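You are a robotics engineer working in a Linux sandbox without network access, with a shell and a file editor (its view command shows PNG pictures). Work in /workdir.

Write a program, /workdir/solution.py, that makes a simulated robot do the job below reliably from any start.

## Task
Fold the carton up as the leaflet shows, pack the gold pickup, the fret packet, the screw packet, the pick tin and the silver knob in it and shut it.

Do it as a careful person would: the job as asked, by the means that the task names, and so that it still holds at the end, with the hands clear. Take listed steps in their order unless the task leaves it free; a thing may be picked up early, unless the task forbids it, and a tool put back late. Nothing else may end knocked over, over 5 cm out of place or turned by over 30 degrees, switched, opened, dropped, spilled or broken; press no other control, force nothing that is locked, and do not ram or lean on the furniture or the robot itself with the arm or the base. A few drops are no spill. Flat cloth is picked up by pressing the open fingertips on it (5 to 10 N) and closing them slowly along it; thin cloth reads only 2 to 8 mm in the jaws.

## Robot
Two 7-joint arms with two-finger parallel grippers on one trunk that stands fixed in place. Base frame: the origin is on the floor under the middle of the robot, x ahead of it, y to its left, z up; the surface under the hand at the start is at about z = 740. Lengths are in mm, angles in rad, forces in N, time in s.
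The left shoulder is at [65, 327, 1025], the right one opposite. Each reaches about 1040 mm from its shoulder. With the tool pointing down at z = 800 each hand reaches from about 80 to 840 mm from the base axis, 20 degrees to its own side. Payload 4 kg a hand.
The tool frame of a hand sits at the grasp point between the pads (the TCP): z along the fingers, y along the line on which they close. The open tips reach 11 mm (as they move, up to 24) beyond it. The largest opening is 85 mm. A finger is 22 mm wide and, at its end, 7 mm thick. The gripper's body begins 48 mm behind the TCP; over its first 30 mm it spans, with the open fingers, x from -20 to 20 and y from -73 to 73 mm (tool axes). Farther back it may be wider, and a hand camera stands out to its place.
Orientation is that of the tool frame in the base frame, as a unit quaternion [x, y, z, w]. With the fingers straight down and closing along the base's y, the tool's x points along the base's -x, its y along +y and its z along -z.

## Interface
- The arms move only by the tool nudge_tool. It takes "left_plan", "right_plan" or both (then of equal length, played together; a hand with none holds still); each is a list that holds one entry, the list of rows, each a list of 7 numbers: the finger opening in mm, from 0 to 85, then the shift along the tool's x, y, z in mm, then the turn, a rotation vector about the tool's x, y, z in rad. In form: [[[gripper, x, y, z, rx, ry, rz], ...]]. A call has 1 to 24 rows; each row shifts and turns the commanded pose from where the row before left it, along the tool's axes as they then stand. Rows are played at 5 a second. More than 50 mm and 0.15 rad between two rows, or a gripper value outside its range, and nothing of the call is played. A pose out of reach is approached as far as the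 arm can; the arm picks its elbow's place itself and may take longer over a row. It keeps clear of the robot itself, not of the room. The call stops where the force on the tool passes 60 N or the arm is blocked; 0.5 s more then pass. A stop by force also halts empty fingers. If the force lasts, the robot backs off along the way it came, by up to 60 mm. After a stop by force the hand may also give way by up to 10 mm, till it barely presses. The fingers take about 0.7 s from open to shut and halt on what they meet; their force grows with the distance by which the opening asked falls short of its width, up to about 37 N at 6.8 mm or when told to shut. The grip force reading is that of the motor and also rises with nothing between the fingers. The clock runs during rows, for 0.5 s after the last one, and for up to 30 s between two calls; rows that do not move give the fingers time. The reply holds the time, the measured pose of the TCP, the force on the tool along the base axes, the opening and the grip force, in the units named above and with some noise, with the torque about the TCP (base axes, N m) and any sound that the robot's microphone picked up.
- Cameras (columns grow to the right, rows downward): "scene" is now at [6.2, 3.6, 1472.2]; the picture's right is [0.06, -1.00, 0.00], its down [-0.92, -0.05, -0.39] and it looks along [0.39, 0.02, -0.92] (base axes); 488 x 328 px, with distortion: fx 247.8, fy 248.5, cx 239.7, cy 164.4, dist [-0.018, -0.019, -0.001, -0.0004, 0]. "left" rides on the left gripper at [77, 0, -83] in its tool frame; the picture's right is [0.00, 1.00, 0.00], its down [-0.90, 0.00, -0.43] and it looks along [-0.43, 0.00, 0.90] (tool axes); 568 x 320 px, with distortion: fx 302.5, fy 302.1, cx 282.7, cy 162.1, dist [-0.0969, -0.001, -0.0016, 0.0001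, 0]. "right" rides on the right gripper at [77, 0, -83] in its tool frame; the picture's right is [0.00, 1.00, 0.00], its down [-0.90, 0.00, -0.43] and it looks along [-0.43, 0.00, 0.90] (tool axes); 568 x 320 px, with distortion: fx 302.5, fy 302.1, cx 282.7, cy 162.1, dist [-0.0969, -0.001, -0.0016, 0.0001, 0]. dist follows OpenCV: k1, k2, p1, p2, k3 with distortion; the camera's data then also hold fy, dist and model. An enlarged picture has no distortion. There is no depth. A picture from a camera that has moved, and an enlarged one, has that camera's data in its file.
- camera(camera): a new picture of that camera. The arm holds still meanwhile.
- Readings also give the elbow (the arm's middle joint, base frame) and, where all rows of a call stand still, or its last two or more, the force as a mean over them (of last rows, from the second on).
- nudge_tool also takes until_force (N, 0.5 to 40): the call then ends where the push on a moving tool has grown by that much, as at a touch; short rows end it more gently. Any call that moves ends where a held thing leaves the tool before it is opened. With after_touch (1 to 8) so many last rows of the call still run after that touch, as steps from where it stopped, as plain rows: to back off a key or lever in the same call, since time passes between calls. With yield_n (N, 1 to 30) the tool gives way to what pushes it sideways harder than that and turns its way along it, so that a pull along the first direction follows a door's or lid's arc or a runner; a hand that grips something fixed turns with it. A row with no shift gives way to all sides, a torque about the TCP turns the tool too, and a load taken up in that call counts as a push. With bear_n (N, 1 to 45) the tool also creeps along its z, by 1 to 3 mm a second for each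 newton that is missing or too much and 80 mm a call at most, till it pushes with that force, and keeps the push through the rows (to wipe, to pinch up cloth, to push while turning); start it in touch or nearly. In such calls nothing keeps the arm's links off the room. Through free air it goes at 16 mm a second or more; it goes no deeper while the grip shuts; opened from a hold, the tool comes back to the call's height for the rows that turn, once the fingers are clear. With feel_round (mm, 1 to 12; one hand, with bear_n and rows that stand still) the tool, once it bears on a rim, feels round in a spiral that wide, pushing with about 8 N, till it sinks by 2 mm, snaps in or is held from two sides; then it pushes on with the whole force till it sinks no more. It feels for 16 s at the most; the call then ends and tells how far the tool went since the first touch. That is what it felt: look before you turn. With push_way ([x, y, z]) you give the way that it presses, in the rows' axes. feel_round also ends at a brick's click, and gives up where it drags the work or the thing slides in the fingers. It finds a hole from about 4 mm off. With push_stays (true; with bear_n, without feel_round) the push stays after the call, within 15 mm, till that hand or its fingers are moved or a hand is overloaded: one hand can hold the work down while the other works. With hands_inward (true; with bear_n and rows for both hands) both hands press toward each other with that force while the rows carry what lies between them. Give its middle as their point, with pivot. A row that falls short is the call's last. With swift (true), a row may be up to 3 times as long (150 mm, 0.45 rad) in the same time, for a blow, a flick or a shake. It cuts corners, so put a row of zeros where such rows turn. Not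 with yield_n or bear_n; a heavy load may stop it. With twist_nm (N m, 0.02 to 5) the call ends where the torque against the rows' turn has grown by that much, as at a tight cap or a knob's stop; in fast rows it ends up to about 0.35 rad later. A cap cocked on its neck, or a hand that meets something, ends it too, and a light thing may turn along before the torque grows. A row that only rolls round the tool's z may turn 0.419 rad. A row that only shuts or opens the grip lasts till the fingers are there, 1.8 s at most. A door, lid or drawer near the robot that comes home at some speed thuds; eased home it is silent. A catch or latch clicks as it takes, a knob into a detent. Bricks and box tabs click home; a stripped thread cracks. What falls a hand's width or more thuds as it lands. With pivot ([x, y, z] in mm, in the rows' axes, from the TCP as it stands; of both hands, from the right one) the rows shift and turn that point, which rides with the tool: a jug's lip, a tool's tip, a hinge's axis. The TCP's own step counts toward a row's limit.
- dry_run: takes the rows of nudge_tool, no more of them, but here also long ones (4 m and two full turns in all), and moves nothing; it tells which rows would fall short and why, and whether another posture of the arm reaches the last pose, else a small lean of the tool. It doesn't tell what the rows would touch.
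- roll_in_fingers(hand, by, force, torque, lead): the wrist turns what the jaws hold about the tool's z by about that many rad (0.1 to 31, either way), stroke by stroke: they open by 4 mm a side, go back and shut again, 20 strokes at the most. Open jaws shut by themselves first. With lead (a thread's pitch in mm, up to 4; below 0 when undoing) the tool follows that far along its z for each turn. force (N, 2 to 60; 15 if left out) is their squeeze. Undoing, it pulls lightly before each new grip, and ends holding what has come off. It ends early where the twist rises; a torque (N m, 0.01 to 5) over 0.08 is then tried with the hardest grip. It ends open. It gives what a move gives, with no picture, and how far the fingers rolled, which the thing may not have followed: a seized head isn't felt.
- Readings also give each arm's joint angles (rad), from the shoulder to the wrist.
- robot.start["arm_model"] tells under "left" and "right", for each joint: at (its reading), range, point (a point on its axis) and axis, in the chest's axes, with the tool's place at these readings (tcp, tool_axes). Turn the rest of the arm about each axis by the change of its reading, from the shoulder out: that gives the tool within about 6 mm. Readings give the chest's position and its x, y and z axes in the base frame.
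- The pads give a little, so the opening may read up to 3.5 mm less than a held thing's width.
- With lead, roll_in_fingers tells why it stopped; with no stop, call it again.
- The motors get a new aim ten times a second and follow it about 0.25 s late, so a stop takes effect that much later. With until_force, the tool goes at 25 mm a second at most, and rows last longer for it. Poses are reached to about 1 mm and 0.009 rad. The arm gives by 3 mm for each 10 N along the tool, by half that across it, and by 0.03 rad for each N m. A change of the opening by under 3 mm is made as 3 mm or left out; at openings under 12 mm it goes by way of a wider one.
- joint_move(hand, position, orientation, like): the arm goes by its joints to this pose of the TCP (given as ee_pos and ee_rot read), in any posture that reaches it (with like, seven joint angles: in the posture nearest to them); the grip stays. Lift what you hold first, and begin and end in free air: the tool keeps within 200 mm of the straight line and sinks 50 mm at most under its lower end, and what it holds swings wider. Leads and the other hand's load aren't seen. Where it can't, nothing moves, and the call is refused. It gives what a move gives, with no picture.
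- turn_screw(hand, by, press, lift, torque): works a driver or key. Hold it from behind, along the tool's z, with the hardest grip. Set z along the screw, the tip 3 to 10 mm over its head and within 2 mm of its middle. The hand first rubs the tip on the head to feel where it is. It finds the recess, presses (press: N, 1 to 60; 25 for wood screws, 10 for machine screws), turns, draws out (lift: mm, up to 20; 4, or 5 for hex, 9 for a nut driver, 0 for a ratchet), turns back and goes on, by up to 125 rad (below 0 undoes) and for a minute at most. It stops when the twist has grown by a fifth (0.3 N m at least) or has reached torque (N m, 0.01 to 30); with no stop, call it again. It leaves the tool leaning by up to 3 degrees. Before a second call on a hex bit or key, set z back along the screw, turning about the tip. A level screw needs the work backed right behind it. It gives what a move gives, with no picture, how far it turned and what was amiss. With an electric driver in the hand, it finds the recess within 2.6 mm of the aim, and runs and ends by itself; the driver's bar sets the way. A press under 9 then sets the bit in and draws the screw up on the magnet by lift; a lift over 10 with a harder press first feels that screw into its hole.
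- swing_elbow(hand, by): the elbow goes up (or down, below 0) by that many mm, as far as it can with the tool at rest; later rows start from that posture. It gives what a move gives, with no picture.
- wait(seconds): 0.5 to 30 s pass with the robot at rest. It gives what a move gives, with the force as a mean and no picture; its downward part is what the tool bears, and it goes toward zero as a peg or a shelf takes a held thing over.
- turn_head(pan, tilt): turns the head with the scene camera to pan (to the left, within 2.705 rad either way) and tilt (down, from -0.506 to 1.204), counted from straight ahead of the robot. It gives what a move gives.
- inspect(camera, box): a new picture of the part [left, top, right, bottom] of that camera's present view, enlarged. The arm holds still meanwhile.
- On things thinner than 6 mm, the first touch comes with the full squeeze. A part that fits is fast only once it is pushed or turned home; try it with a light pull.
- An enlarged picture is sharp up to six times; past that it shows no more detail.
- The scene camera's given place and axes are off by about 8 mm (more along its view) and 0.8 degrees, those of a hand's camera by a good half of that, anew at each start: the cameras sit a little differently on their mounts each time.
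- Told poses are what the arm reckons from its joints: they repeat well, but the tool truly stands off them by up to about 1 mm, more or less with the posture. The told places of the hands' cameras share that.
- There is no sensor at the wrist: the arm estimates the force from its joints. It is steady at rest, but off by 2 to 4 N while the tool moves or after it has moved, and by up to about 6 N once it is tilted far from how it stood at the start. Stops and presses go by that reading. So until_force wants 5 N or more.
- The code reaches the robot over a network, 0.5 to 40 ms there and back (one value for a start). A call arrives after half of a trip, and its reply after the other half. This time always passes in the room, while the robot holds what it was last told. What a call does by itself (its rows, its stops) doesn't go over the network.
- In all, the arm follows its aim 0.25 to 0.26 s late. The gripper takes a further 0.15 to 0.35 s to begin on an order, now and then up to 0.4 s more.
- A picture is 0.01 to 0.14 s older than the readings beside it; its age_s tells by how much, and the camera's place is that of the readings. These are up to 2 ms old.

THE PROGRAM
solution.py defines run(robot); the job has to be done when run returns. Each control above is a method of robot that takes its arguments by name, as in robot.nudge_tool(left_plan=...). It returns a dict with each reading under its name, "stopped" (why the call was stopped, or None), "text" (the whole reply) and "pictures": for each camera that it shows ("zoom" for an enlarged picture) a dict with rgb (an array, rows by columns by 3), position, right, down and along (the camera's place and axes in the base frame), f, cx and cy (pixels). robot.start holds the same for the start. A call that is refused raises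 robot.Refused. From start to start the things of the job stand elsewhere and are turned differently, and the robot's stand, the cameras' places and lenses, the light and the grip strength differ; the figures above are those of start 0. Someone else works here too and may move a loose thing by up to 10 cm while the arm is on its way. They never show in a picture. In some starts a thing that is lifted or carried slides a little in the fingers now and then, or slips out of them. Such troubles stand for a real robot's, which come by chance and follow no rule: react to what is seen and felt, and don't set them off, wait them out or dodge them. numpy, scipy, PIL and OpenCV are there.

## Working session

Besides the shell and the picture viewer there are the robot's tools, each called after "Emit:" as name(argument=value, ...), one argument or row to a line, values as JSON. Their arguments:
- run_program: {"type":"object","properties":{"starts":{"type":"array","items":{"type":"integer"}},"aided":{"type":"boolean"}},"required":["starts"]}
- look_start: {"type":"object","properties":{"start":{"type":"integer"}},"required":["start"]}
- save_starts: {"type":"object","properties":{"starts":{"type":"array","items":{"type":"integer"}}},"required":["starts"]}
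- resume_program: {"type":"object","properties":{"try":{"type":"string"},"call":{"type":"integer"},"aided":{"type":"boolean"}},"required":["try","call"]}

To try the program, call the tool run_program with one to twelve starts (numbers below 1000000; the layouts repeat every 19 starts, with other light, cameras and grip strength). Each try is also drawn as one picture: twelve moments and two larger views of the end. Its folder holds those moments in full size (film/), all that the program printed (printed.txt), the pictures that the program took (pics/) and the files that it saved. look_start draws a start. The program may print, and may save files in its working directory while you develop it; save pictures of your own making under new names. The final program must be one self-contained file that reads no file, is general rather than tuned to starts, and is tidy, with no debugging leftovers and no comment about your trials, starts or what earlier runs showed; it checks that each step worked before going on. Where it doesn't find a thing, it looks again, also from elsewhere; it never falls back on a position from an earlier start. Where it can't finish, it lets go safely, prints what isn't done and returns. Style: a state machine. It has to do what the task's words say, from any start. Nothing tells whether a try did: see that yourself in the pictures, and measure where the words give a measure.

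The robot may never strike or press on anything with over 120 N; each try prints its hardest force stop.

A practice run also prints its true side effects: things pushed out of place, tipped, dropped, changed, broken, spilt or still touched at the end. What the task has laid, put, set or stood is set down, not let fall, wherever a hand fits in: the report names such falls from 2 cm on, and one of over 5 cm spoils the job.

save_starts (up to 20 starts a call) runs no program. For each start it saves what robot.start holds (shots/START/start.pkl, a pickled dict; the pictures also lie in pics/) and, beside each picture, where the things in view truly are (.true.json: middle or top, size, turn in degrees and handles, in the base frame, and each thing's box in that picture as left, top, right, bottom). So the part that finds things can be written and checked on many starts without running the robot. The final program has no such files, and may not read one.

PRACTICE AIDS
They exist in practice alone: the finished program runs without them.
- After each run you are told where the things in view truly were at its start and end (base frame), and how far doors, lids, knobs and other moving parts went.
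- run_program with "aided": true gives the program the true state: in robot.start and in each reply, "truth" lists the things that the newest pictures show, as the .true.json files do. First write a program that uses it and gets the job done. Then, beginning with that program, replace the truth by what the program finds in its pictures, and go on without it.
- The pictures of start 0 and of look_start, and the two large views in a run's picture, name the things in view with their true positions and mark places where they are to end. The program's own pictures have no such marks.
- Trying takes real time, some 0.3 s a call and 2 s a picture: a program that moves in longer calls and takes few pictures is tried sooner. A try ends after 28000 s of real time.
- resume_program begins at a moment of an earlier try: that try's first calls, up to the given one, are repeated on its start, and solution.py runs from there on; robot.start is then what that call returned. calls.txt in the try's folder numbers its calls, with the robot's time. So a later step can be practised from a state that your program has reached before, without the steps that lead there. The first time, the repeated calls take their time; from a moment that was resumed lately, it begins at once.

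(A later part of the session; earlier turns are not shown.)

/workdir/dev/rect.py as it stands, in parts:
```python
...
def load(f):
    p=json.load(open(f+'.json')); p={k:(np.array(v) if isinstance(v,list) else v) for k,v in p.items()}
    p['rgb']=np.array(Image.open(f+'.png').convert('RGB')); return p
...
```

View /workdir/tmp/m.png

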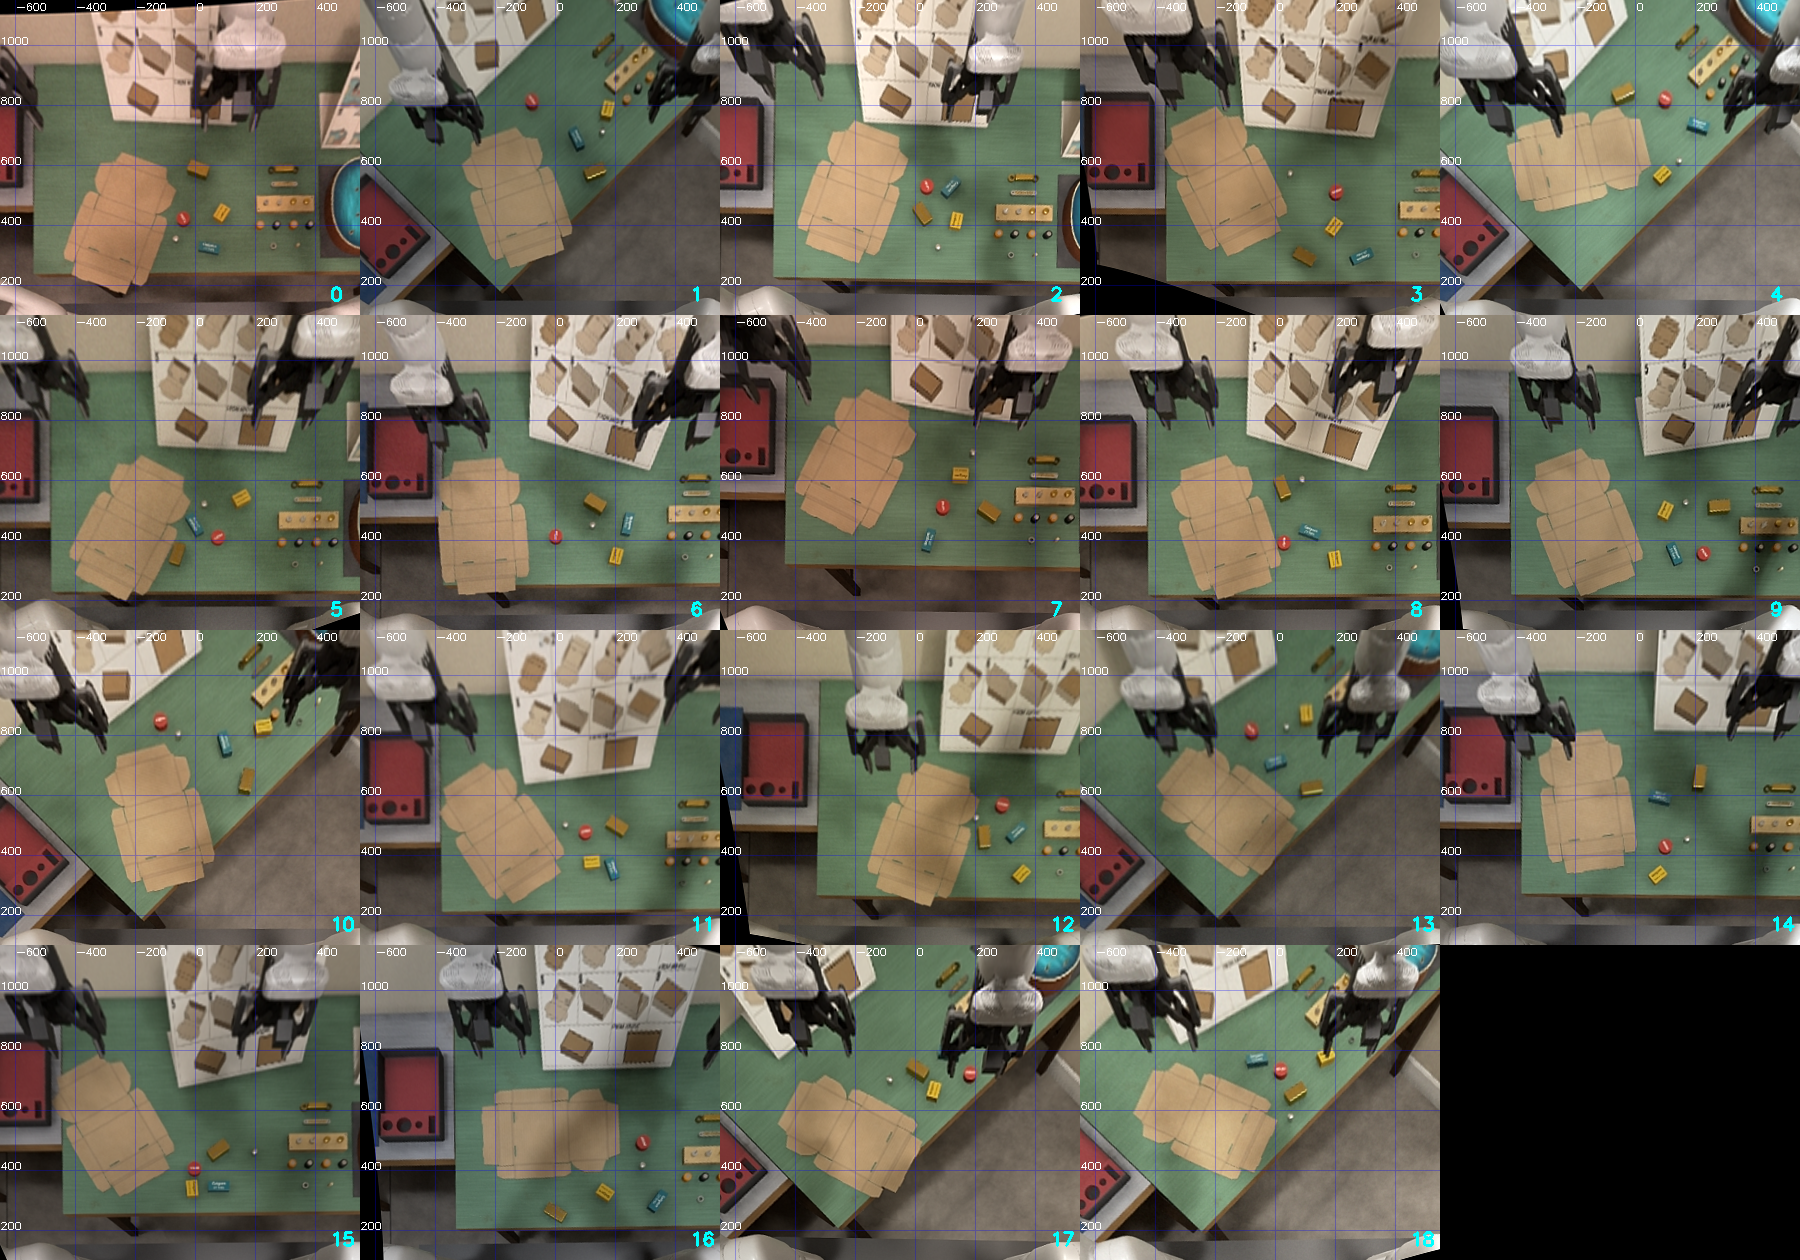

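```bash
cd /workdir; ls; ls dev runs; cat dev/lib0.py; cat dev/e9.py
```

```text
dev
pics
runs
shots
solution.py
start0
tmp
dev:
e1.py
e2.py
e3.py
e4.py
e5.py
e6.py
e7.py
e8.py
e9.py
lib0.py
mont.py
rect.py

runs:
002_start11
003_start11
004_start14
005_start14
006_start14
006_start33
007_start14
008_start14
009_start14
010_start14
011_start14
012_start14
013_start14
014_start14
015_start14
016_start14
import time
import numpy as np, cv2
from scipy.spatial.transform import Rotation as Rot
np.set_printoptions(precision=1, suppress=True, linewidth=200)
HANDS = ("left", "right")
def unit(v):
    v = np.asarray(v, float); return v / np.linalg.norm(v)
def rz(a): return Rot.from_euler("z", a, degrees=True).as_matrix()
def rot(axis, deg): return Rot.from_rotvec(unit(axis) * np.radians(deg)).as_matrix()
def frame(z, x):
    z = unit(z); x = np.asarray(x, float); x = unit(x - z * (x @ z))
    return np.column_stack([x, np.cross(z, x), z])
def reach(g):
    """tip's distance beyond the TCP at opening g"""
    return 11.0 + np.sqrt(57.15**2 - (g / 2 - 5.0 + 0.0)**2) - np.sqrt(57.15**2 - 37.5**2)
class Rig:
    def __init__(s, robot):
        s.robot = robot; s.r = robot.start
        s.cmd = {h: s.meas(h) for h in HANDS}
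        s.g = {h: float(np.clip(s.r[h + "_gripper_width"], 0, 85)) for h in HANDS}
        s.truth = {}
        s.note(s.r)
        s.n = 0
    def note(s, r):
        for t in r.get("truth", []) or []: s.truth[t["name"]] = t
    def meas(s, h):
        return np.array(s.r[h + "_ee_pos"], float), Rot.from_quat(s.r[h + "_ee_rot"]).as_matrix()
    def force(s, h): return np.array(s.r[h + "_ft_force"], float)
    def sync(s, h): s.cmd[h] = s.meas(h)
    def call(s, name, **kw):
        r = getattr(s.robot, name)(**kw); s.n += 1
        if "left_ee_pos" in r: s.r = r
        s.note(r); return r
    def go(s, left=None, right=None, step=40.0, turn=0.13, **kw):
        """each of left/right: list of (p, R, g) waypoints, same count"""
        ways = {h: w for h, w in (("left", left), ("right", right)) if w}
        n = max(len(w) for w in ways.values())
        rows = {h: [] for h in ways}; poses = {h: [] for h in ways}
        cur = {h: s.cmd[h] for h in ways}
        for i in range(n):
            tg = {h: w[min(i, len(w) - 1)] for h, w in ways.items()}
            k = 1
            for h in ways:
                k = max(k, int(np.ceil(np.linalg.norm(tg[h][0] - cur[h][0]) / step - 1e-6)),
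                        int(np.ceil(Rot.from_matrix(cur[h][1].T @ tg[h][1]).magnitude() / turn - 1e-6)))
            for h in ways:
                p0, R0 = cur[h]; p1, R1, g = tg[h]
                rv = Rot.from_matrix(R0.T @ R1).as_rotvec() / k
                p, R = p0, R0
                for j in range(1, k + 1):
                    q = p0 + (p1 - p0) * j / k
                    rows[h].append([float(g), *map(float, R.T @ (q - p)), *map(float, rv)])
                    p, R = q, R @ Rot.from_rotvec(rv).as_matrix()
                    poses[h].append((p, R))
                cur[h] = (p, R)
        tot = len(next(iter(rows.values())))
        for a in range(0, tot, 24):
            r = s.call("nudge_tool", **{h + "_plan": [rows[h][a:a + 24]] for h in ways}, **kw)
            for h in ways:
                s.cmd[h] = poses[h][min(a + 24, tot) - 1]; s.g[h] = rows[h][min(a + 24, tot) - 1][0]
            if r["stopped"]:
                print("  STOP", r["stopped"][:70]) if "as was asked" not in r["stopped"] else None
                for h in HANDS: s.sync(h)
                break
        return r
    def angles(s, pics=("scene",)):
        seen = {}
        for c in pics:
            r = s.call("camera", camera=c)
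            for t in r.get("truth", []): seen[t["name"]] = t
        ab = lambda n: "".join(w[0] for w in n.split()[1:]).upper()
        c = seen.get("carton", {})
        return " ".join(f"{ab(n)}={t['now']:.0f}" for n, t in sorted(seen.items()) if abs(t.get("now", 0)) > 0.4) + f" | {c.get('centre')} {c.get('yaw')} tilt {c.get('tilt')}"
    def zoom(s, P, half=40, cam="scene", pic=None):
        pic = pic or s.call("camera", camera=cam)["pictures"][cam]
        d = np.asarray(P, float) - pic["position"]
        u = pic["cx"] + pic["f"] * (d @ pic["right"]) / (d @ pic["along"]); v = pic["cy"] + pic["f"] * (d @ pic["down"]) / (d @ pic["along"])
        H, W = pic["rgb"].shape[:2]; hv = half * H / W
        u = np.clip(u, half, W - half); v = np.clip(v, hv, H - hv)
        return s.call("inspect", camera=cam, box=[int(u - half), int(v - hv), int(u + half), int(v + hv)])
class Frame:
    def __init__(s, c, yaw): s.c = np.array([c[0], c[1], 740.0]); s.R = rz(yaw)
    def P(s, *v): return s.c + s.R @ np.array(v, float).ravel()
    def V(s, *v): return s.R @ np.array(v, float).ravel()
    def inv(s, p): return s.R.T @ (np.asarray(p) - s.c)
    def tool(s, tip, z, x, g=0.0, off=(0, 0, 0)):
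        R = s.R @ frame(z, x)
        return (s.P(tip) - R @ (np.array([0, 0, reach(g)]) + off), R, g)
def run(robot):
    g = Rig(robot); t0=time.time()
    C = Frame((511, 166), -81.7)
    zl = unit([0.9, 0, -1])
    L = lambda z, x=0: C.tool([x, 0, z], zl, [0, -1, 0])
    p, R = g.cmd["left"]; q, Q = g.cmd["right"]
    g.go(left=[(p + [0, 0, 30], R, 0)] * 3, right=[(q + C.V(30, 0, 10), Q, 0)] * 3); g.sync("left")
    g.go(left=[L(15), L(-5), L(-5)]); print(g.force("left"))
    lean = lambda a: [-np.sin(np.radians(a)), 0, -np.cos(np.radians(a))]
    def at(a, r=36, al=None):
        a_ = np.radians(a)
        al = np.interp(a, [30, 90, 120], [40, 20, 20]) if al is None else al
        c = np.array([101.5 + r * np.cos(a_), 0, 1.4 + r * np.sin(a_)]) + (1.4 + 7) * np.array([np.sin(a_), 0, -np.cos(a_)])
        return C.tool(c, lean(al), [0, -1, 0], 0, off=np.array([0, 0, -6.]))
    err = lambda: C.R.T @ (g.meas("right")[0] - g.cmd["right"][0])
    g.go(right=[at(25, 55), at(25)])
    last = 25
    for a, hold in ((90, 0), (90, 10), (120, 0), (150, 0), (170, 0), (170, 10), (178, 0)):
        g.go(right=[at(b) for b in np.arange(last, a, 10)] + [at(a)] * 3)
        if hold: g.call("wait", seconds=hold)
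        print("fold", a, hold, C.R.T @ g.force("right"), err(), g.angles())
        last = 0.62 * (a - 17) - 15
        g.go(right=[at(b) for b in np.arange(a, last, -10)] + [at(last)] * 3)
        print("  released", g.angles())
    g.call("wait", seconds=20)
    print("  released", g.angles())
    g.zoom(C.P(100, 0, 20), 60)
```

```bash
cd /workdir; cat dev/mont.py; cat dev/rect.py; ls shots/14 shots/14/pics; python3 -c "
import pickle
s=pickle.load(open('shots/14/start.pkl','rb'))
for k,v in s.items():
    if k not in('pictures','text'): print(k,v)
"
```

```text
import sys,glob
from PIL import Image, ImageDraw
def mont(fs,out,cols=3,scale=1.0):
    ims=[Image.open(f).convert('RGB') for f in fs]
    ims=[i.resize((int(i.width*scale),int(i.height*scale)),Image.LANCZOS) if scale!=1 else i for i in ims]
    w=max(i.width for i in ims); h=max(i.height for i in ims)
    W=Image.new('RGB',(w*min(cols,len(ims)),h*((len(ims)+cols-1)//cols)))
    for k,(im,f) in enumerate(zip(ims,fs)):
        ImageDraw.Draw(im).text((3,3),f.split('/')[-1][:-4],fill=(255,255,0))
        W.paste(im,(k%cols*w,k//cols*h))
    W.save(out)
if __name__=='__main__':
    run=sys.argv[1]
    d=sorted(glob.glob('/workdir/runs/*'))[-1] if run=='last' else sorted(glob.glob(f'/workdir/runs/{run}*'))[-1]
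    pats=sys.argv[2].split(',')
    fs=sorted(set(f for p in pats for f in glob.glob(f'{d}/pics/{p}.png')))
    cols=int(sys.argv[3]) if len(sys.argv)>3 else 3
    sc=float(sys.argv[4]) if len(sys.argv)>4 else 1
    if len(sys.argv)>5:
        a,b=sys.argv[5].split(':'); fs=fs[int(a) if a else None:int(b) if b else None]
    mont(fs,'/workdir/tmp/m.png',cols,sc); print(d,len(fs))
import json,numpy as np,cv2
from PIL import Image
def load(f):
    p=json.load(open(f+'.json')); p={k:(np.array(v) if isinstance(v,list) else v) for k,v in p.items()}
    p['rgb']=np.array(Image.open(f+'.png').convert('RGB')); return p
def project(p,P):
    d=P-p['position']; z=d@p['along']; x=d@p['right']/z; y=d@p['down']/z
    if 'dist' in p:
        k1,k2,p1,p2,k3=p['dist']; r=x*x+y*y; k=1+r*(k1+r*(k2+r*k3))
        x,y=x*k+2*p1*x*y+p2*(r+2*x*x),y*k+p1*(r+2*y*y)+2*p2*x*y
        x=np.where(r>2,1e3,x)
    return np.stack([p['cx']+p['f']*x,p['cy']+p.get('fy',p['f'])*y],-1)
def rect(p,c,yaw,x0,x1,y0,y1,s=3,z=743):
    X,Y=np.meshgrid(np.arange(x0,x1,1/s),np.arange(y1,y0,-1/s)); a=np.radians(yaw)
    P=np.stack([c[0]+X*np.cos(a)-Y*np.sin(a),c[1]+X*np.sin(a)+Y*np.cos(a),0*X+z],-1)
    uv=project(p,P).astype(np.float32)
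    return cv2.remap(p['rgb'],uv[...,0],uv[...,1],cv2.INTER_CUBIC)
def grid(im,x0,x1,y0,y1,s,st=20):
    im=im.copy(); o=im.copy()
    for x in range(int(np.ceil(x0/st))*st,x1,st):
        u=int((x-x0)*s); cv2.line(o,(u,0),(u,im.shape[0]),(0,0,255),1); cv2.putText(im,str(x),(u+1,10),0,0.35,(255,255,255)); cv2.putText(o,str(x),(u+1,10),0,0.35,(255,255,255))
    for y in range(int(np.ceil(y0/st))*st,y1,st):
        v=int((y1-y)*s); cv2.line(o,(0,v),(im.shape[1],v),(0,0,255),1); cv2.putText(im,str(y),(0,v-1),0,0.35,(255,255,255)); cv2.putText(o,str(y),(0,v-1),0,0.35,(255,255,255))
    return cv2.addWeighted(im,0.7,o,0.3,0)
shots/14:
pics
start.pkl

shots/14/pics:
000_left.json
000_left.png
000_left.true.json
000_right.json
000_right.png
000_right.true.json
000_scene.json
000_scene.png
000_scene.true.json
stopped None
t 0.0
left_ee_pos [502.9, 206.4, 978.9]
left_ee_rot [-0.001, 1.0, -0.001, 0.0]
left_ft_force [0.0, 0.0, 0.0]
left_torque [0.0, 0.0, 0.0]
left_gripper_width 85.1
left_grip_force 0.1
left_joint angles [-0.173, 0.508, -0.688, 1.534, 0.333, 1.22, 2.573]
left_elbow [256.9, 370.9, 1393.9]
right_ee_pos [493.1, -228.5, 1034.1]
right_ee_rot [-0.001, 1.0, 0.0, 0.002]
right_ft_force [0.0, 0.0, 0.0]
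right_torque [0.0, 0.0, 0.0]
right_gripper_width 85.1
right_grip_force 0.1
right_joint angles [-0.445, 0.572, -1.14, 1.459, 0.522, 1.436, 2.442]
right_elbow [256.9, -434.0, 1381.9]
chest position [0.1, -0.1, 1024.8]
chest axes [[1.0, 0.0004, 0.0], [-0.0004, 1.0, 0.0], [0.0, 0.0, 1.0]]
head pan, tilt [-0.031, 1.007]
arm_model {'left': {'at': [-0.17296, 0.50807, -0.68766, 1.53397, 0.33353, 1.21964, 2.57296], 'range': [[-3.05433, 3.05433], [-2.19911, 2.19911], [-3.05433, 3.05433], [0.03491, 2.53073], [-3.05433, 3.05433], [-2.04204, 2.04204], [-3.05433, 3.05433]], 'point': [[60.0, 330.0, -128.4], [59.1, 335.3, 0.0], [158.8, 359.2, 183.8], [257.0, 371.3, 369.6], [419.3, 260.5, 299.9], [503.1, 206.8, 263.5], [502.9, 206.4, 96.1]], 'axis': [[0.0, 0.0, -1.0], [-0.1721, 0.9851, 0.0], [0.4793, 0.0837, 0.8736], [0.4132, 0.8567, -0.3088], [0.7914, -0.5056, -0.3436], [0.5379, 0.843, -0.0014], [-0.0003, -0.0015, -1.0]], 'slides': [False, False, False, False, False, False, False], 'tcp': [502.9, 206.2, -46.0], 'tool_axes': [[-1.0, -0.0007, 0.0004], [-0.0007, 1.0, -0.0015], [-0.0003, -0.0015, -1.0]]}, 'right': {'at': [-0.44454, 0.57194, -1.13953, 1.45944, 0.52098, 1.4371, 2.44154], 'range': [[-3.05433, 3.05433], [-2.19911, 2.19911], [-3.05433, 3.05433], [0.03491, 2.53073], [-3.05433, 3.05433], [-2.04204, 2.04204], [-3.05433, 3.05433]], 'point': [[60.0, -330.0, -128.4], [57.7, -334.9, 0.0], [157.7, -389.6, 176.9], [257.3, -434.0, 356.9], [412.0, -296.3, 332.7], [492.2, -228.5, 318.8], [492.5, -228.5, 151.3]], 'axis': [[0.0, 0.0, 1.0], [0.43, 0.9028, 0.0], [-0.4886, 0.2327, -0.8409], [-0.5099, 0.7059, 0.4917], [-0.7579, -0.639, 0.1314], [-0.6448, 0.7643, -0.0021], [-0.0028, 0.0004, 1.0]], 'slides': [False, False, False, False, False, False, False], 'tcp': [492.9, -228.5, 9.3], 'tool_axes':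 [[-1.0, -0.0008, -0.0028], [-0.0008, 1.0, -0.0004], [0.0028, -0.0004, -1.0]]}}
```

View /workdir/start0/pics/000_scene.png

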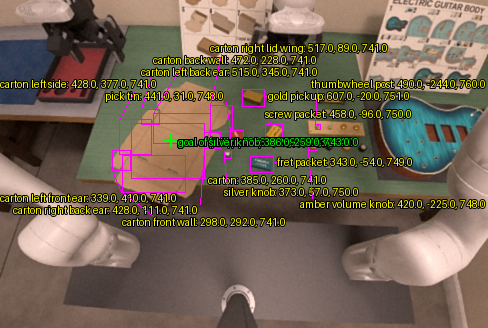

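```bash
cd /workdir; cat shots/14/pics/000_scene.true.json | python3 -c "
import json,sys
d=json.load(sys.stdin)
for t in (d if isinstance(d,list) else d.get('things',d)): print(t)
"; ls runs/016_start14 runs/016_start14/film runs/016_start14/pics; ls pics tmp
```

```text
{'name': 'carton', 'centre': [511.0, 166.0, 741.0], 'size': [203.0, 138.0, 3.0], 'yaw': -82.0, 'tilt': 0, 'foot_top_z': [740.0, 743.0], 'box': [166, 140, 223, 178]}
{'name': 'gold pickup', 'centre': [638.0, -194.0, 751.0], 'size': [37.0, 69.0, 23.0], 'yaw': -97.0, 'tilt': 0, 'foot_top_z': [740.0, 763.0], 'box': [282, 120, 292, 138]}
{'name': 'carton inside', 'top': [512.0, 167.0, 743.0], 'size': [176.0, 101.0], 'yaw': -82.0}
{'name': 'fret packet', 'centre': [576.0, -67.0, 749.0], 'size': [70.0, 30.0, 18.0], 'yaw': 77.0, 'tilt': 0, 'foot_top_z': [740.0, 758.0], 'box': [246, 136, 266, 148]}
{'name': 'screw packet', 'centre': [324.0, -63.0, 750.0], 'size': [50.0, 36.0, 20.0], 'yaw': -50.0, 'tilt': 0, 'foot_top_z': [740.0, 760.0], 'box': [249, 194, 268, 213]}
{'name': 'pick tin', 'centre': [418.0, -87.0, 748.0], 'size': [44.0, 44.0, 17.0], 'yaw': 30.0, 'tilt': 0, 'foot_top_z': [740.0, 757.0], 'box': [257, 172, 270, 185]}
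{'name': 'silver knob', 'centre': [441.0, -157.0, 750.0], 'size': [19.0, 19.0, 20.0], 'yaw': 164.0, 'tilt': 0, 'foot_top_z': [740.0, 760.0], 'box': [280, 169, 286, 175]}
{'name': 'carton left side', 'centre': [492.0, 290.0, 741.0], 'moves': 'turns', 'axis': [0.99, 0.14, 0.0], 'pivot': [496.0, 267.0, 741.0], 'now': 0.0, 'shut_open': [90.0, 0.0], 'box': [152, 148, 166, 180]}
{'name': 'carton front wall', 'centre': [419.0, 153.0, 741.0], 'moves': 'turns', 'axis': [-0.14, 0.99, 0.0], 'pivot': [442.0, 156.0, 741.0], 'now': -0.0, 'shut_open': [90.0, 0.0], 'box': [165, 171, 225, 191]}
{'name': 'carton back wall', 'centre': [602.0, 180.0, 741.0], 'moves': 'turns', 'axis': [0.14, -0.99, 0.0], 'pivot': [579.0, 176.0, 741.0], 'now': -0.0, 'shut_open': [90.0, 0.0], 'box': [166, 131, 218, 147]}
{'name': 'carton wall top', 'centre': [392.0, 149.0, 741.0], 'moves': 'turns', 'axis': [-0.14, 0.99, 0.0], 'pivot': [396.0, 150.0, 741.0], 'now': -0.0, 'shut_open': [90.0, 0.0], 'box': [167, 182, 224, 192]}
{'name': 'carton left front ear', 'centre': [399.0, 276.0, 741.0], 'handles': [[377.0, 264.0, 741.0]], 'moves': 'turns', 'axis': [-0.14, 0.99, 0.0], 'pivot': [427.0, 281.0, 741.0], 'now': -0.0, 'shut_open': [90.0, 0.0], 'box': [153, 178, 165, 195]}
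{'name': 'carton left back ear', 'centre': [584.0, 303.0, 741.0], 'handles': [[605.0, 297.0, 741.0]], 'moves': 'turns', 'axis': [0.14, -0.99, 0.0], 'pivot': [557.0, 300.0, 741.0], 'now': 0.0, 'shut_open': [90.0, 0.0], 'box': [154, 137, 165, 150]}
{'name': 'carton inner wall', 'centre': [366.0, 145.0, 741.0], 'handles': [[351.0, 143.0, 741.0]], 'moves': 'turns', 'axis': [-0.14, 0.99, 0.0], 'pivot': [389.0, 149.0, 741.0], 'now': 0.0, 'shut_open': [90.0, 0.0], 'box': [167, 184, 225, 205]}
{'name': 'carton right side', 'centre': [529.0, 43.0, 741.0], 'moves': 'turns', 'axis': [-0.99, -0.14, 0.0], 'pivot': [525.0, 66.0, 741.0], 'now': 0.0, 'shut_open': [90.0, 0.0], 'box': [218, 139, 236, 170]}
{'name': 'carton lid', 'centre': [689.0, 193.0, 741.0], 'moves': 'turns', 'axis': [0.14, -0.99, 0.0], 'pivot': [625.0, 183.0, 741.0], 'now': -0.0, 'shut_open': [90.0, 0.0], 'box': [167, 108, 217, 138]}
runs/016_start14:
calls.txt
film
film.png
pics
printed.txt
solution.py

runs/016_start14/film:
00_0s.png
01_11s.png
02_29s.png
03_35s.png
04_48s.png
05_53s.png
06_62s.png
07_69s.png
08_82s.png
09_89s.png
10_112s.png
11_112s.png

runs/016_start14/pics:
033_scene.json
033_scene.png
035_scene.json
035_scene.png
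039_scene.json
039_scene.png
041_scene.json
041_scene.png
043_scene.json
043_scene.png
045_scene.json
045_scene.png
047_scene.json
047_scene.png
049_scene.json
049_scene.png
051_scene.json
051_scene.png
053_scene.json
053_scene.png
057_scene.json
057_scene.png
059_scene.json
059_scene.png
061_scene.json
061_scene.png
063_scene.json
063_scene.png
066_scene.json
066_scene.png
067_scene.json
067_scene.png
068_zoom.json
068_zoom.png
pics:

tmp:
a.png
all0.png
all1.png
b.png
m.png
s0.png
```

View /workdir/runs/016_start14/film.png

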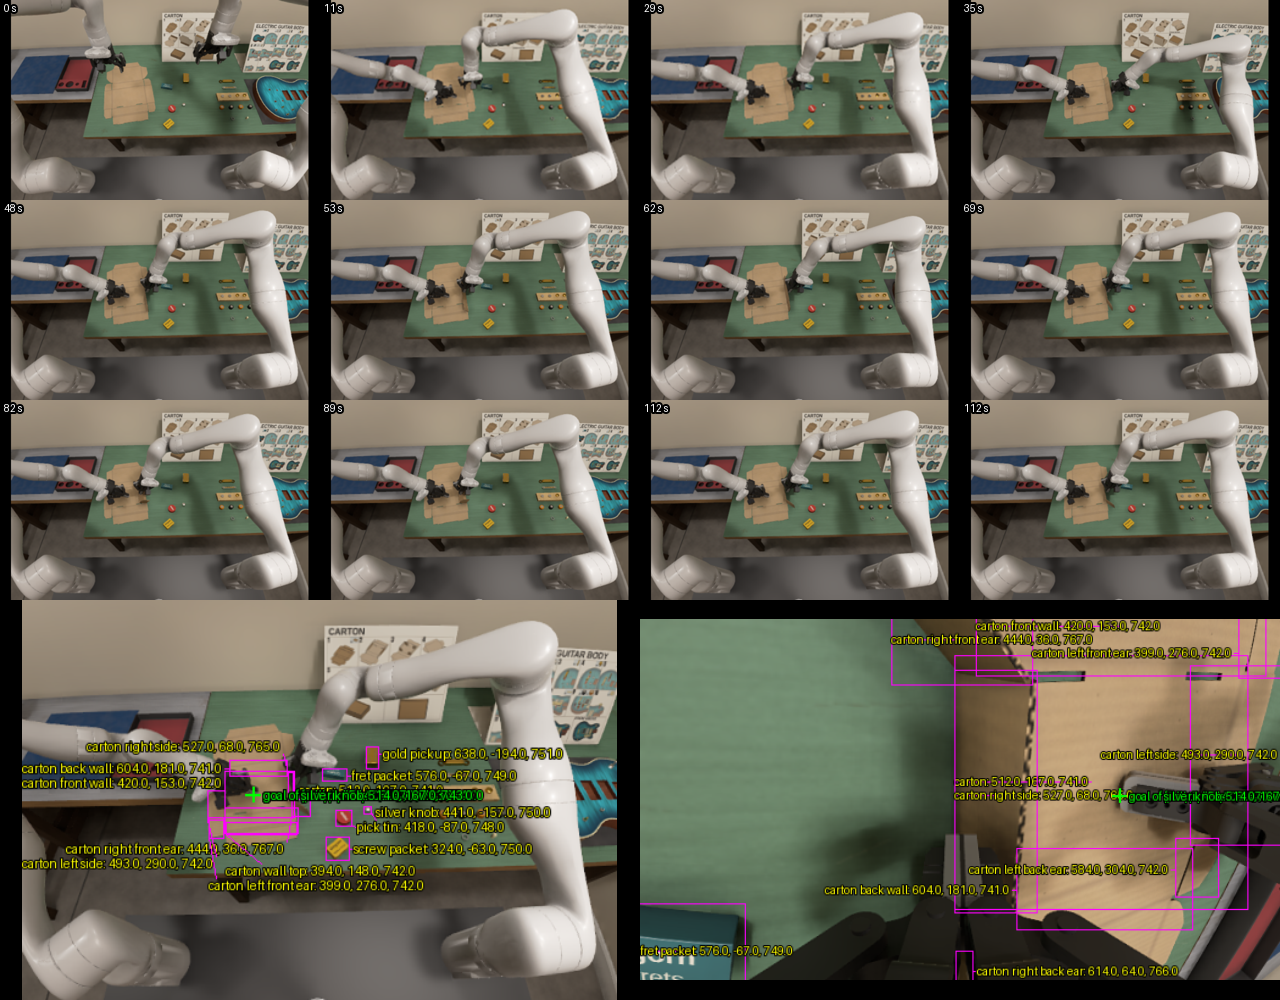

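View /workdir/tmp/all0.png

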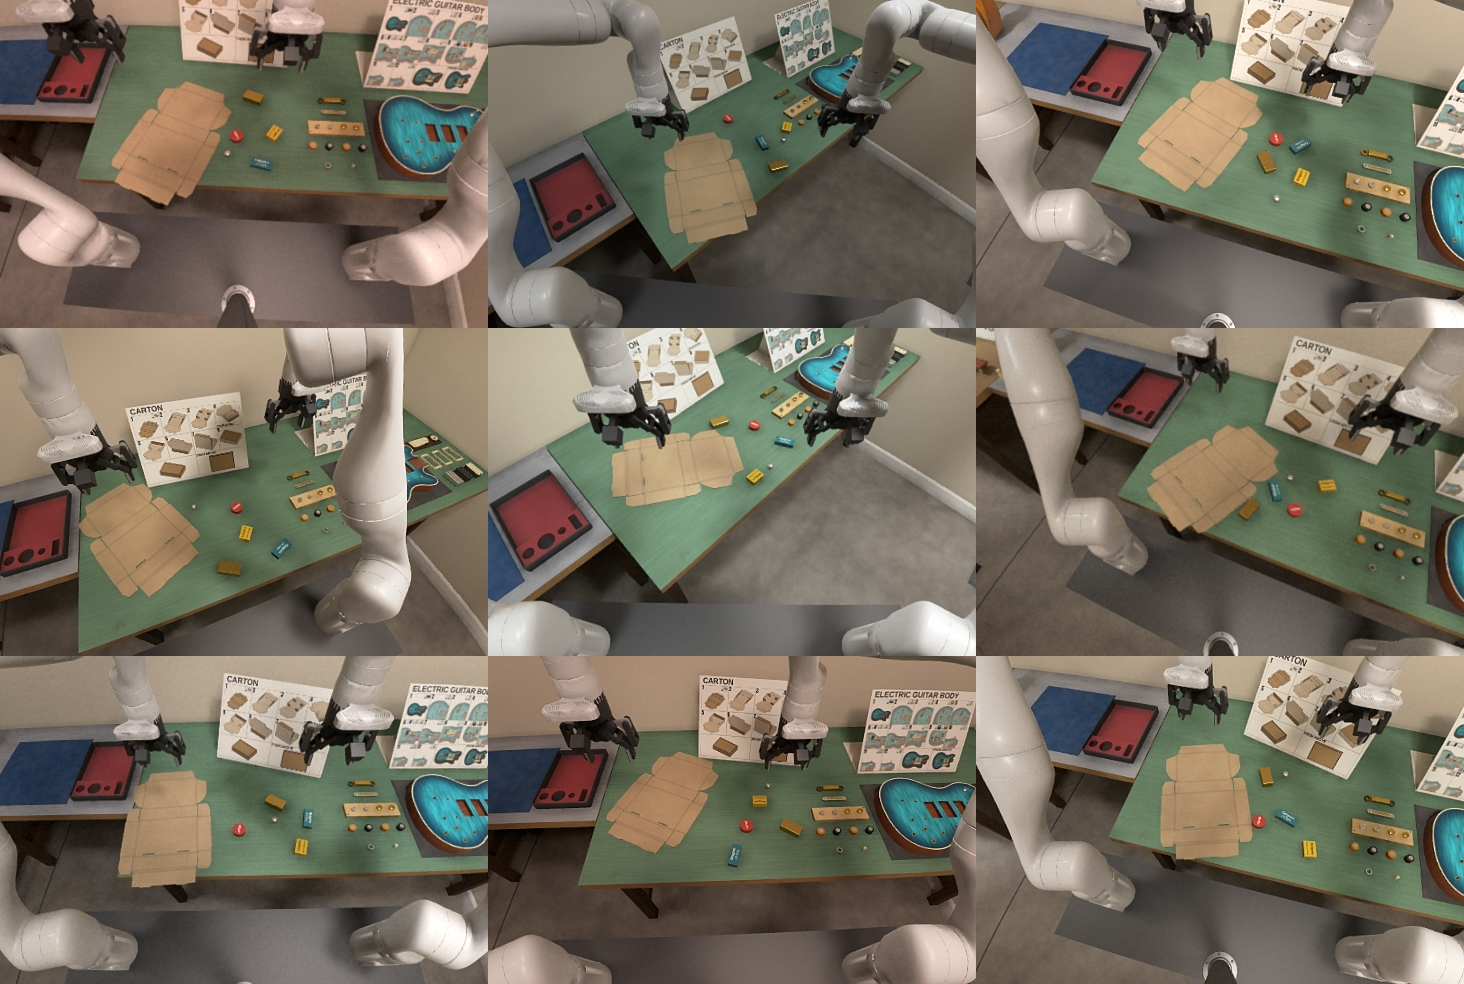

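```bash
cd /workdir; cat runs/016_start14/printed.txt | cut -c1-200; cat runs/015_start14/printed.txt | cut -c1-200 | tail -20; cat dev/e8.py
```

```text
[-2.8 -0.1 19.7]
fold 90 0 [ 3.   0.5 -3.3] [ 1.6  0.5 -0.2] RS=92 | [511.0, 165.0, 741.0] -82.0 tilt 0
  released RS=46 | [511.0, 165.0, 741.0] -82.0 tilt 0
fold 90 10 [ 2.3 -0.3 -3.4] [ 1.9  0.9 -0.5] RS=92 | [511.0, 165.0, 741.0] -82.0 tilt 0
  released RS=53 | [511.0, 165.0, 741.0] -82.0 tilt 0
fold 120 0 [ 4.8  1.1 -2. ] [2.2 1.3 0.3] RS=117 | [511.0, 165.0, 741.0] -82.0 tilt 0
  released RS=60 | [511.0, 165.0, 741.0] -82.0 tilt 0
fold 150 0 [10.8 -1.6  4. ] [5.3 1.6 2.3] RBE=-13 RFE=-13 RS=141 | [511.0, 165.0, 741.0] -82.0 tilt 0
  released RBE=-1 RFE=-1 RS=74 | [511.0, 165.0, 741.0] -82.0 tilt 0
fold 170 0 [16.5 -2.9 13.4] [8.  1.8 8.5] RBE=-36 RFE=-37 RS=150 | [512.0, 166.0, 741.0] -81.0 tilt 0
  released RBE=-23 RFE=-23 RS=84 | [512.0, 166.0, 741.0] -81.0 tilt 0
fold 170 10 [10.5 -1.7  6.4] [3.9 1.5 4.6] RBE=-72 RFE=-72 RS=159 | [512.0, 167.0, 741.0] -81.0 tilt 0
  released RBE=-41 RFE=-41 RS=95 | [512.0, 167.0, 741.0] -81.0 tilt 0
fold 178 0 [12.7 -2.4 14.3] [4.9 1.  8.6] RBE=-77 RFE=-77 RS=160 | [512.0, 167.0, 741.0] -81.0 tilt 0
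  released RBE=-42 RFE=-42 RS=95 | [512.0, 167.0, 741.0] -81.0 tilt 0
  released RBE=-42 RFE=-42 RS=95 | [512.0, 167.0, 741.0] -81.0 tilt 0
press [-6.   4.4 28.5]
141 6 [ 0.8  1.  -0.2] [-0.5 -0.2  0.5] RS=4 | [511.0, 166.0, 741.0] -82.0 tilt 0
released RS=4 | [511.0, 166.0, 741.0] -82.0 tilt 0
141 3 [5.7 1.2 0.4] [ 4.6  0.3 -0.1] RS=50 | [511.0, 166.0, 741.0] -82.0 tilt 0
released RS=20 | [511.0, 166.0, 741.0] -82.0 tilt 0
fold 30 [ 2.8 -0.1 -2.6] [-0.1 -0.7  0.3] RS=37 | [511.0, 166.0, 741.0] -82.0 tilt 0
fold 45 [ 2.7  1.6 -3. ] [ 0.6  0.1 -0.1] RS=48 | [511.0, 166.0, 741.0] -82.0 tilt 0
fold 60 [ 4.3  0.2 -0.9] [ 0.7 -0.4  1. ] RS=62 | [511.0, 166.0, 741.0] -82.0 tilt 0
fold 75 [ 3.5  1.  -2.2] [ 0.4 -0.5  0.6] RS=74 | [511.0, 166.0, 741.0] -82.0 tilt 0
released RS=36 | [511.0, 166.0, 741.0] -82.0 tilt 0
def run(robot):
    g = Rig(robot); t0=time.time()
    t = g.truth["carton"]; C = Frame(t["centre"], -81.7)
    zl = unit([0.9, 0, -1])
    L = lambda z, x=45: C.tool([x, -10, z], zl, [0, -1, 0])
    lean = lambda a: [-np.sin(np.radians(a)), 0, -np.cos(np.radians(a))]
    Rt = lambda X, Z, a=4.5, gg=50: C.tool([X, 10, Z], lean(a), [0, -1, 0], gg, off=np.array((0, -gg / 2, 0)))
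    g.go(left=[L(60), L(15)], right=[Rt(156, 60), Rt(156, 10)])
    g.go(right=[Rt(156, -5)], step=5, until_force=5)
    z0 = 14 + g.meas("right")[0][2] - Rt(156, 14)[0][2]
    g.go(left=[L(-5)], step=5, until_force=6)
    p, R = g.cmd["left"]
    g.go(left=[(p - [0, 0, 14], R, 0)] * 3); print("press", g.force("left"))
    err = lambda: C.R.T @ (g.meas("right")[0] - g.cmd["right"][0])
    for X, n in ((141, 6), (141, 3), (138, 4)):
        r0 = X - 101.5
        def arc(a): return Rt(101.5 + r0 * np.cos(np.radians(a)), z0 + (r0 + 3) * np.sin(np.radians(a)))
        g.go(right=[Rt(154, 5), Rt(154, z0 - 1.5), Rt(154, z0 - 1.5), Rt(150, z0 - 1.5), Rt(147, z0 - 1.5)] + [Rt(X, z0 - 1.5)] * 3 + [arc(a) for a in np.linspace(0, 50, n + 1)[1:]])
        print(X, n, C.R.T @ g.force("right"), err(), g.angles())
        g.go(right=[Rt(140, 38)] + [Rt(156, 38)] * 2)
        print("released", g.angles())
        if g.truth["carton right side"]["now"] > 10: break
    else: return
    def at(a, r, al):
        a_ = np.radians(a)
        return Rt(101.5 + r * np.cos(a_) + 1.5 * np.sin(a_), 1.5 + r * np.sin(a_) - 1.5 * np.cos(a_), al)
    g.go(right=[Rt(156, 3, 20), Rt(140, 3, 20), Rt(138, 3, 20)], step=10)
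    for a in (30, 45, 60, 75):
        g.go(right=[at(a - 8, 38, 20)] + [at(a, 38, 20 if a < 60 else 10)] * 3, step=6)
        print("fold", a, C.R.T @ g.force("right"), err(), g.angles())
    g.go(right=[at(15, 40, 20)] * 3, step=6)
    print("released", g.angles())
```

```bash
cd /workdir; ls runs/002_start11/pics runs/003_start11/pics | grep png | tr '\n' ' '; python3 dev/mont.py 002 '*zoom' 4 0.5
```

```text
000_left.png 000_right.png 000_scene.png 002_scene.png 000_left.png 000_right.png 000_scene.png 002_zoom.png 003_zoom.png 004_zoom.png 005_zoom.png 006_zoom.png 007_zoom.png 008_zoom.png Traceback (most recent call last):
  File "/workdir/dev/mont.py", line 21, in <module>
    mont(fs,'/workdir/tmp/m.png',cols,sc); print(d,len(fs))
    ~~~~^^^^^^^^^^^^^^^^^^^^^^^^^^^^^^^^^
  File "/workdir/dev/mont.py", line 6, in mont
    w=max(i.width for i in ims); h=max(i.height for i in ims)
ValueError: max() iterable argument is empty
```

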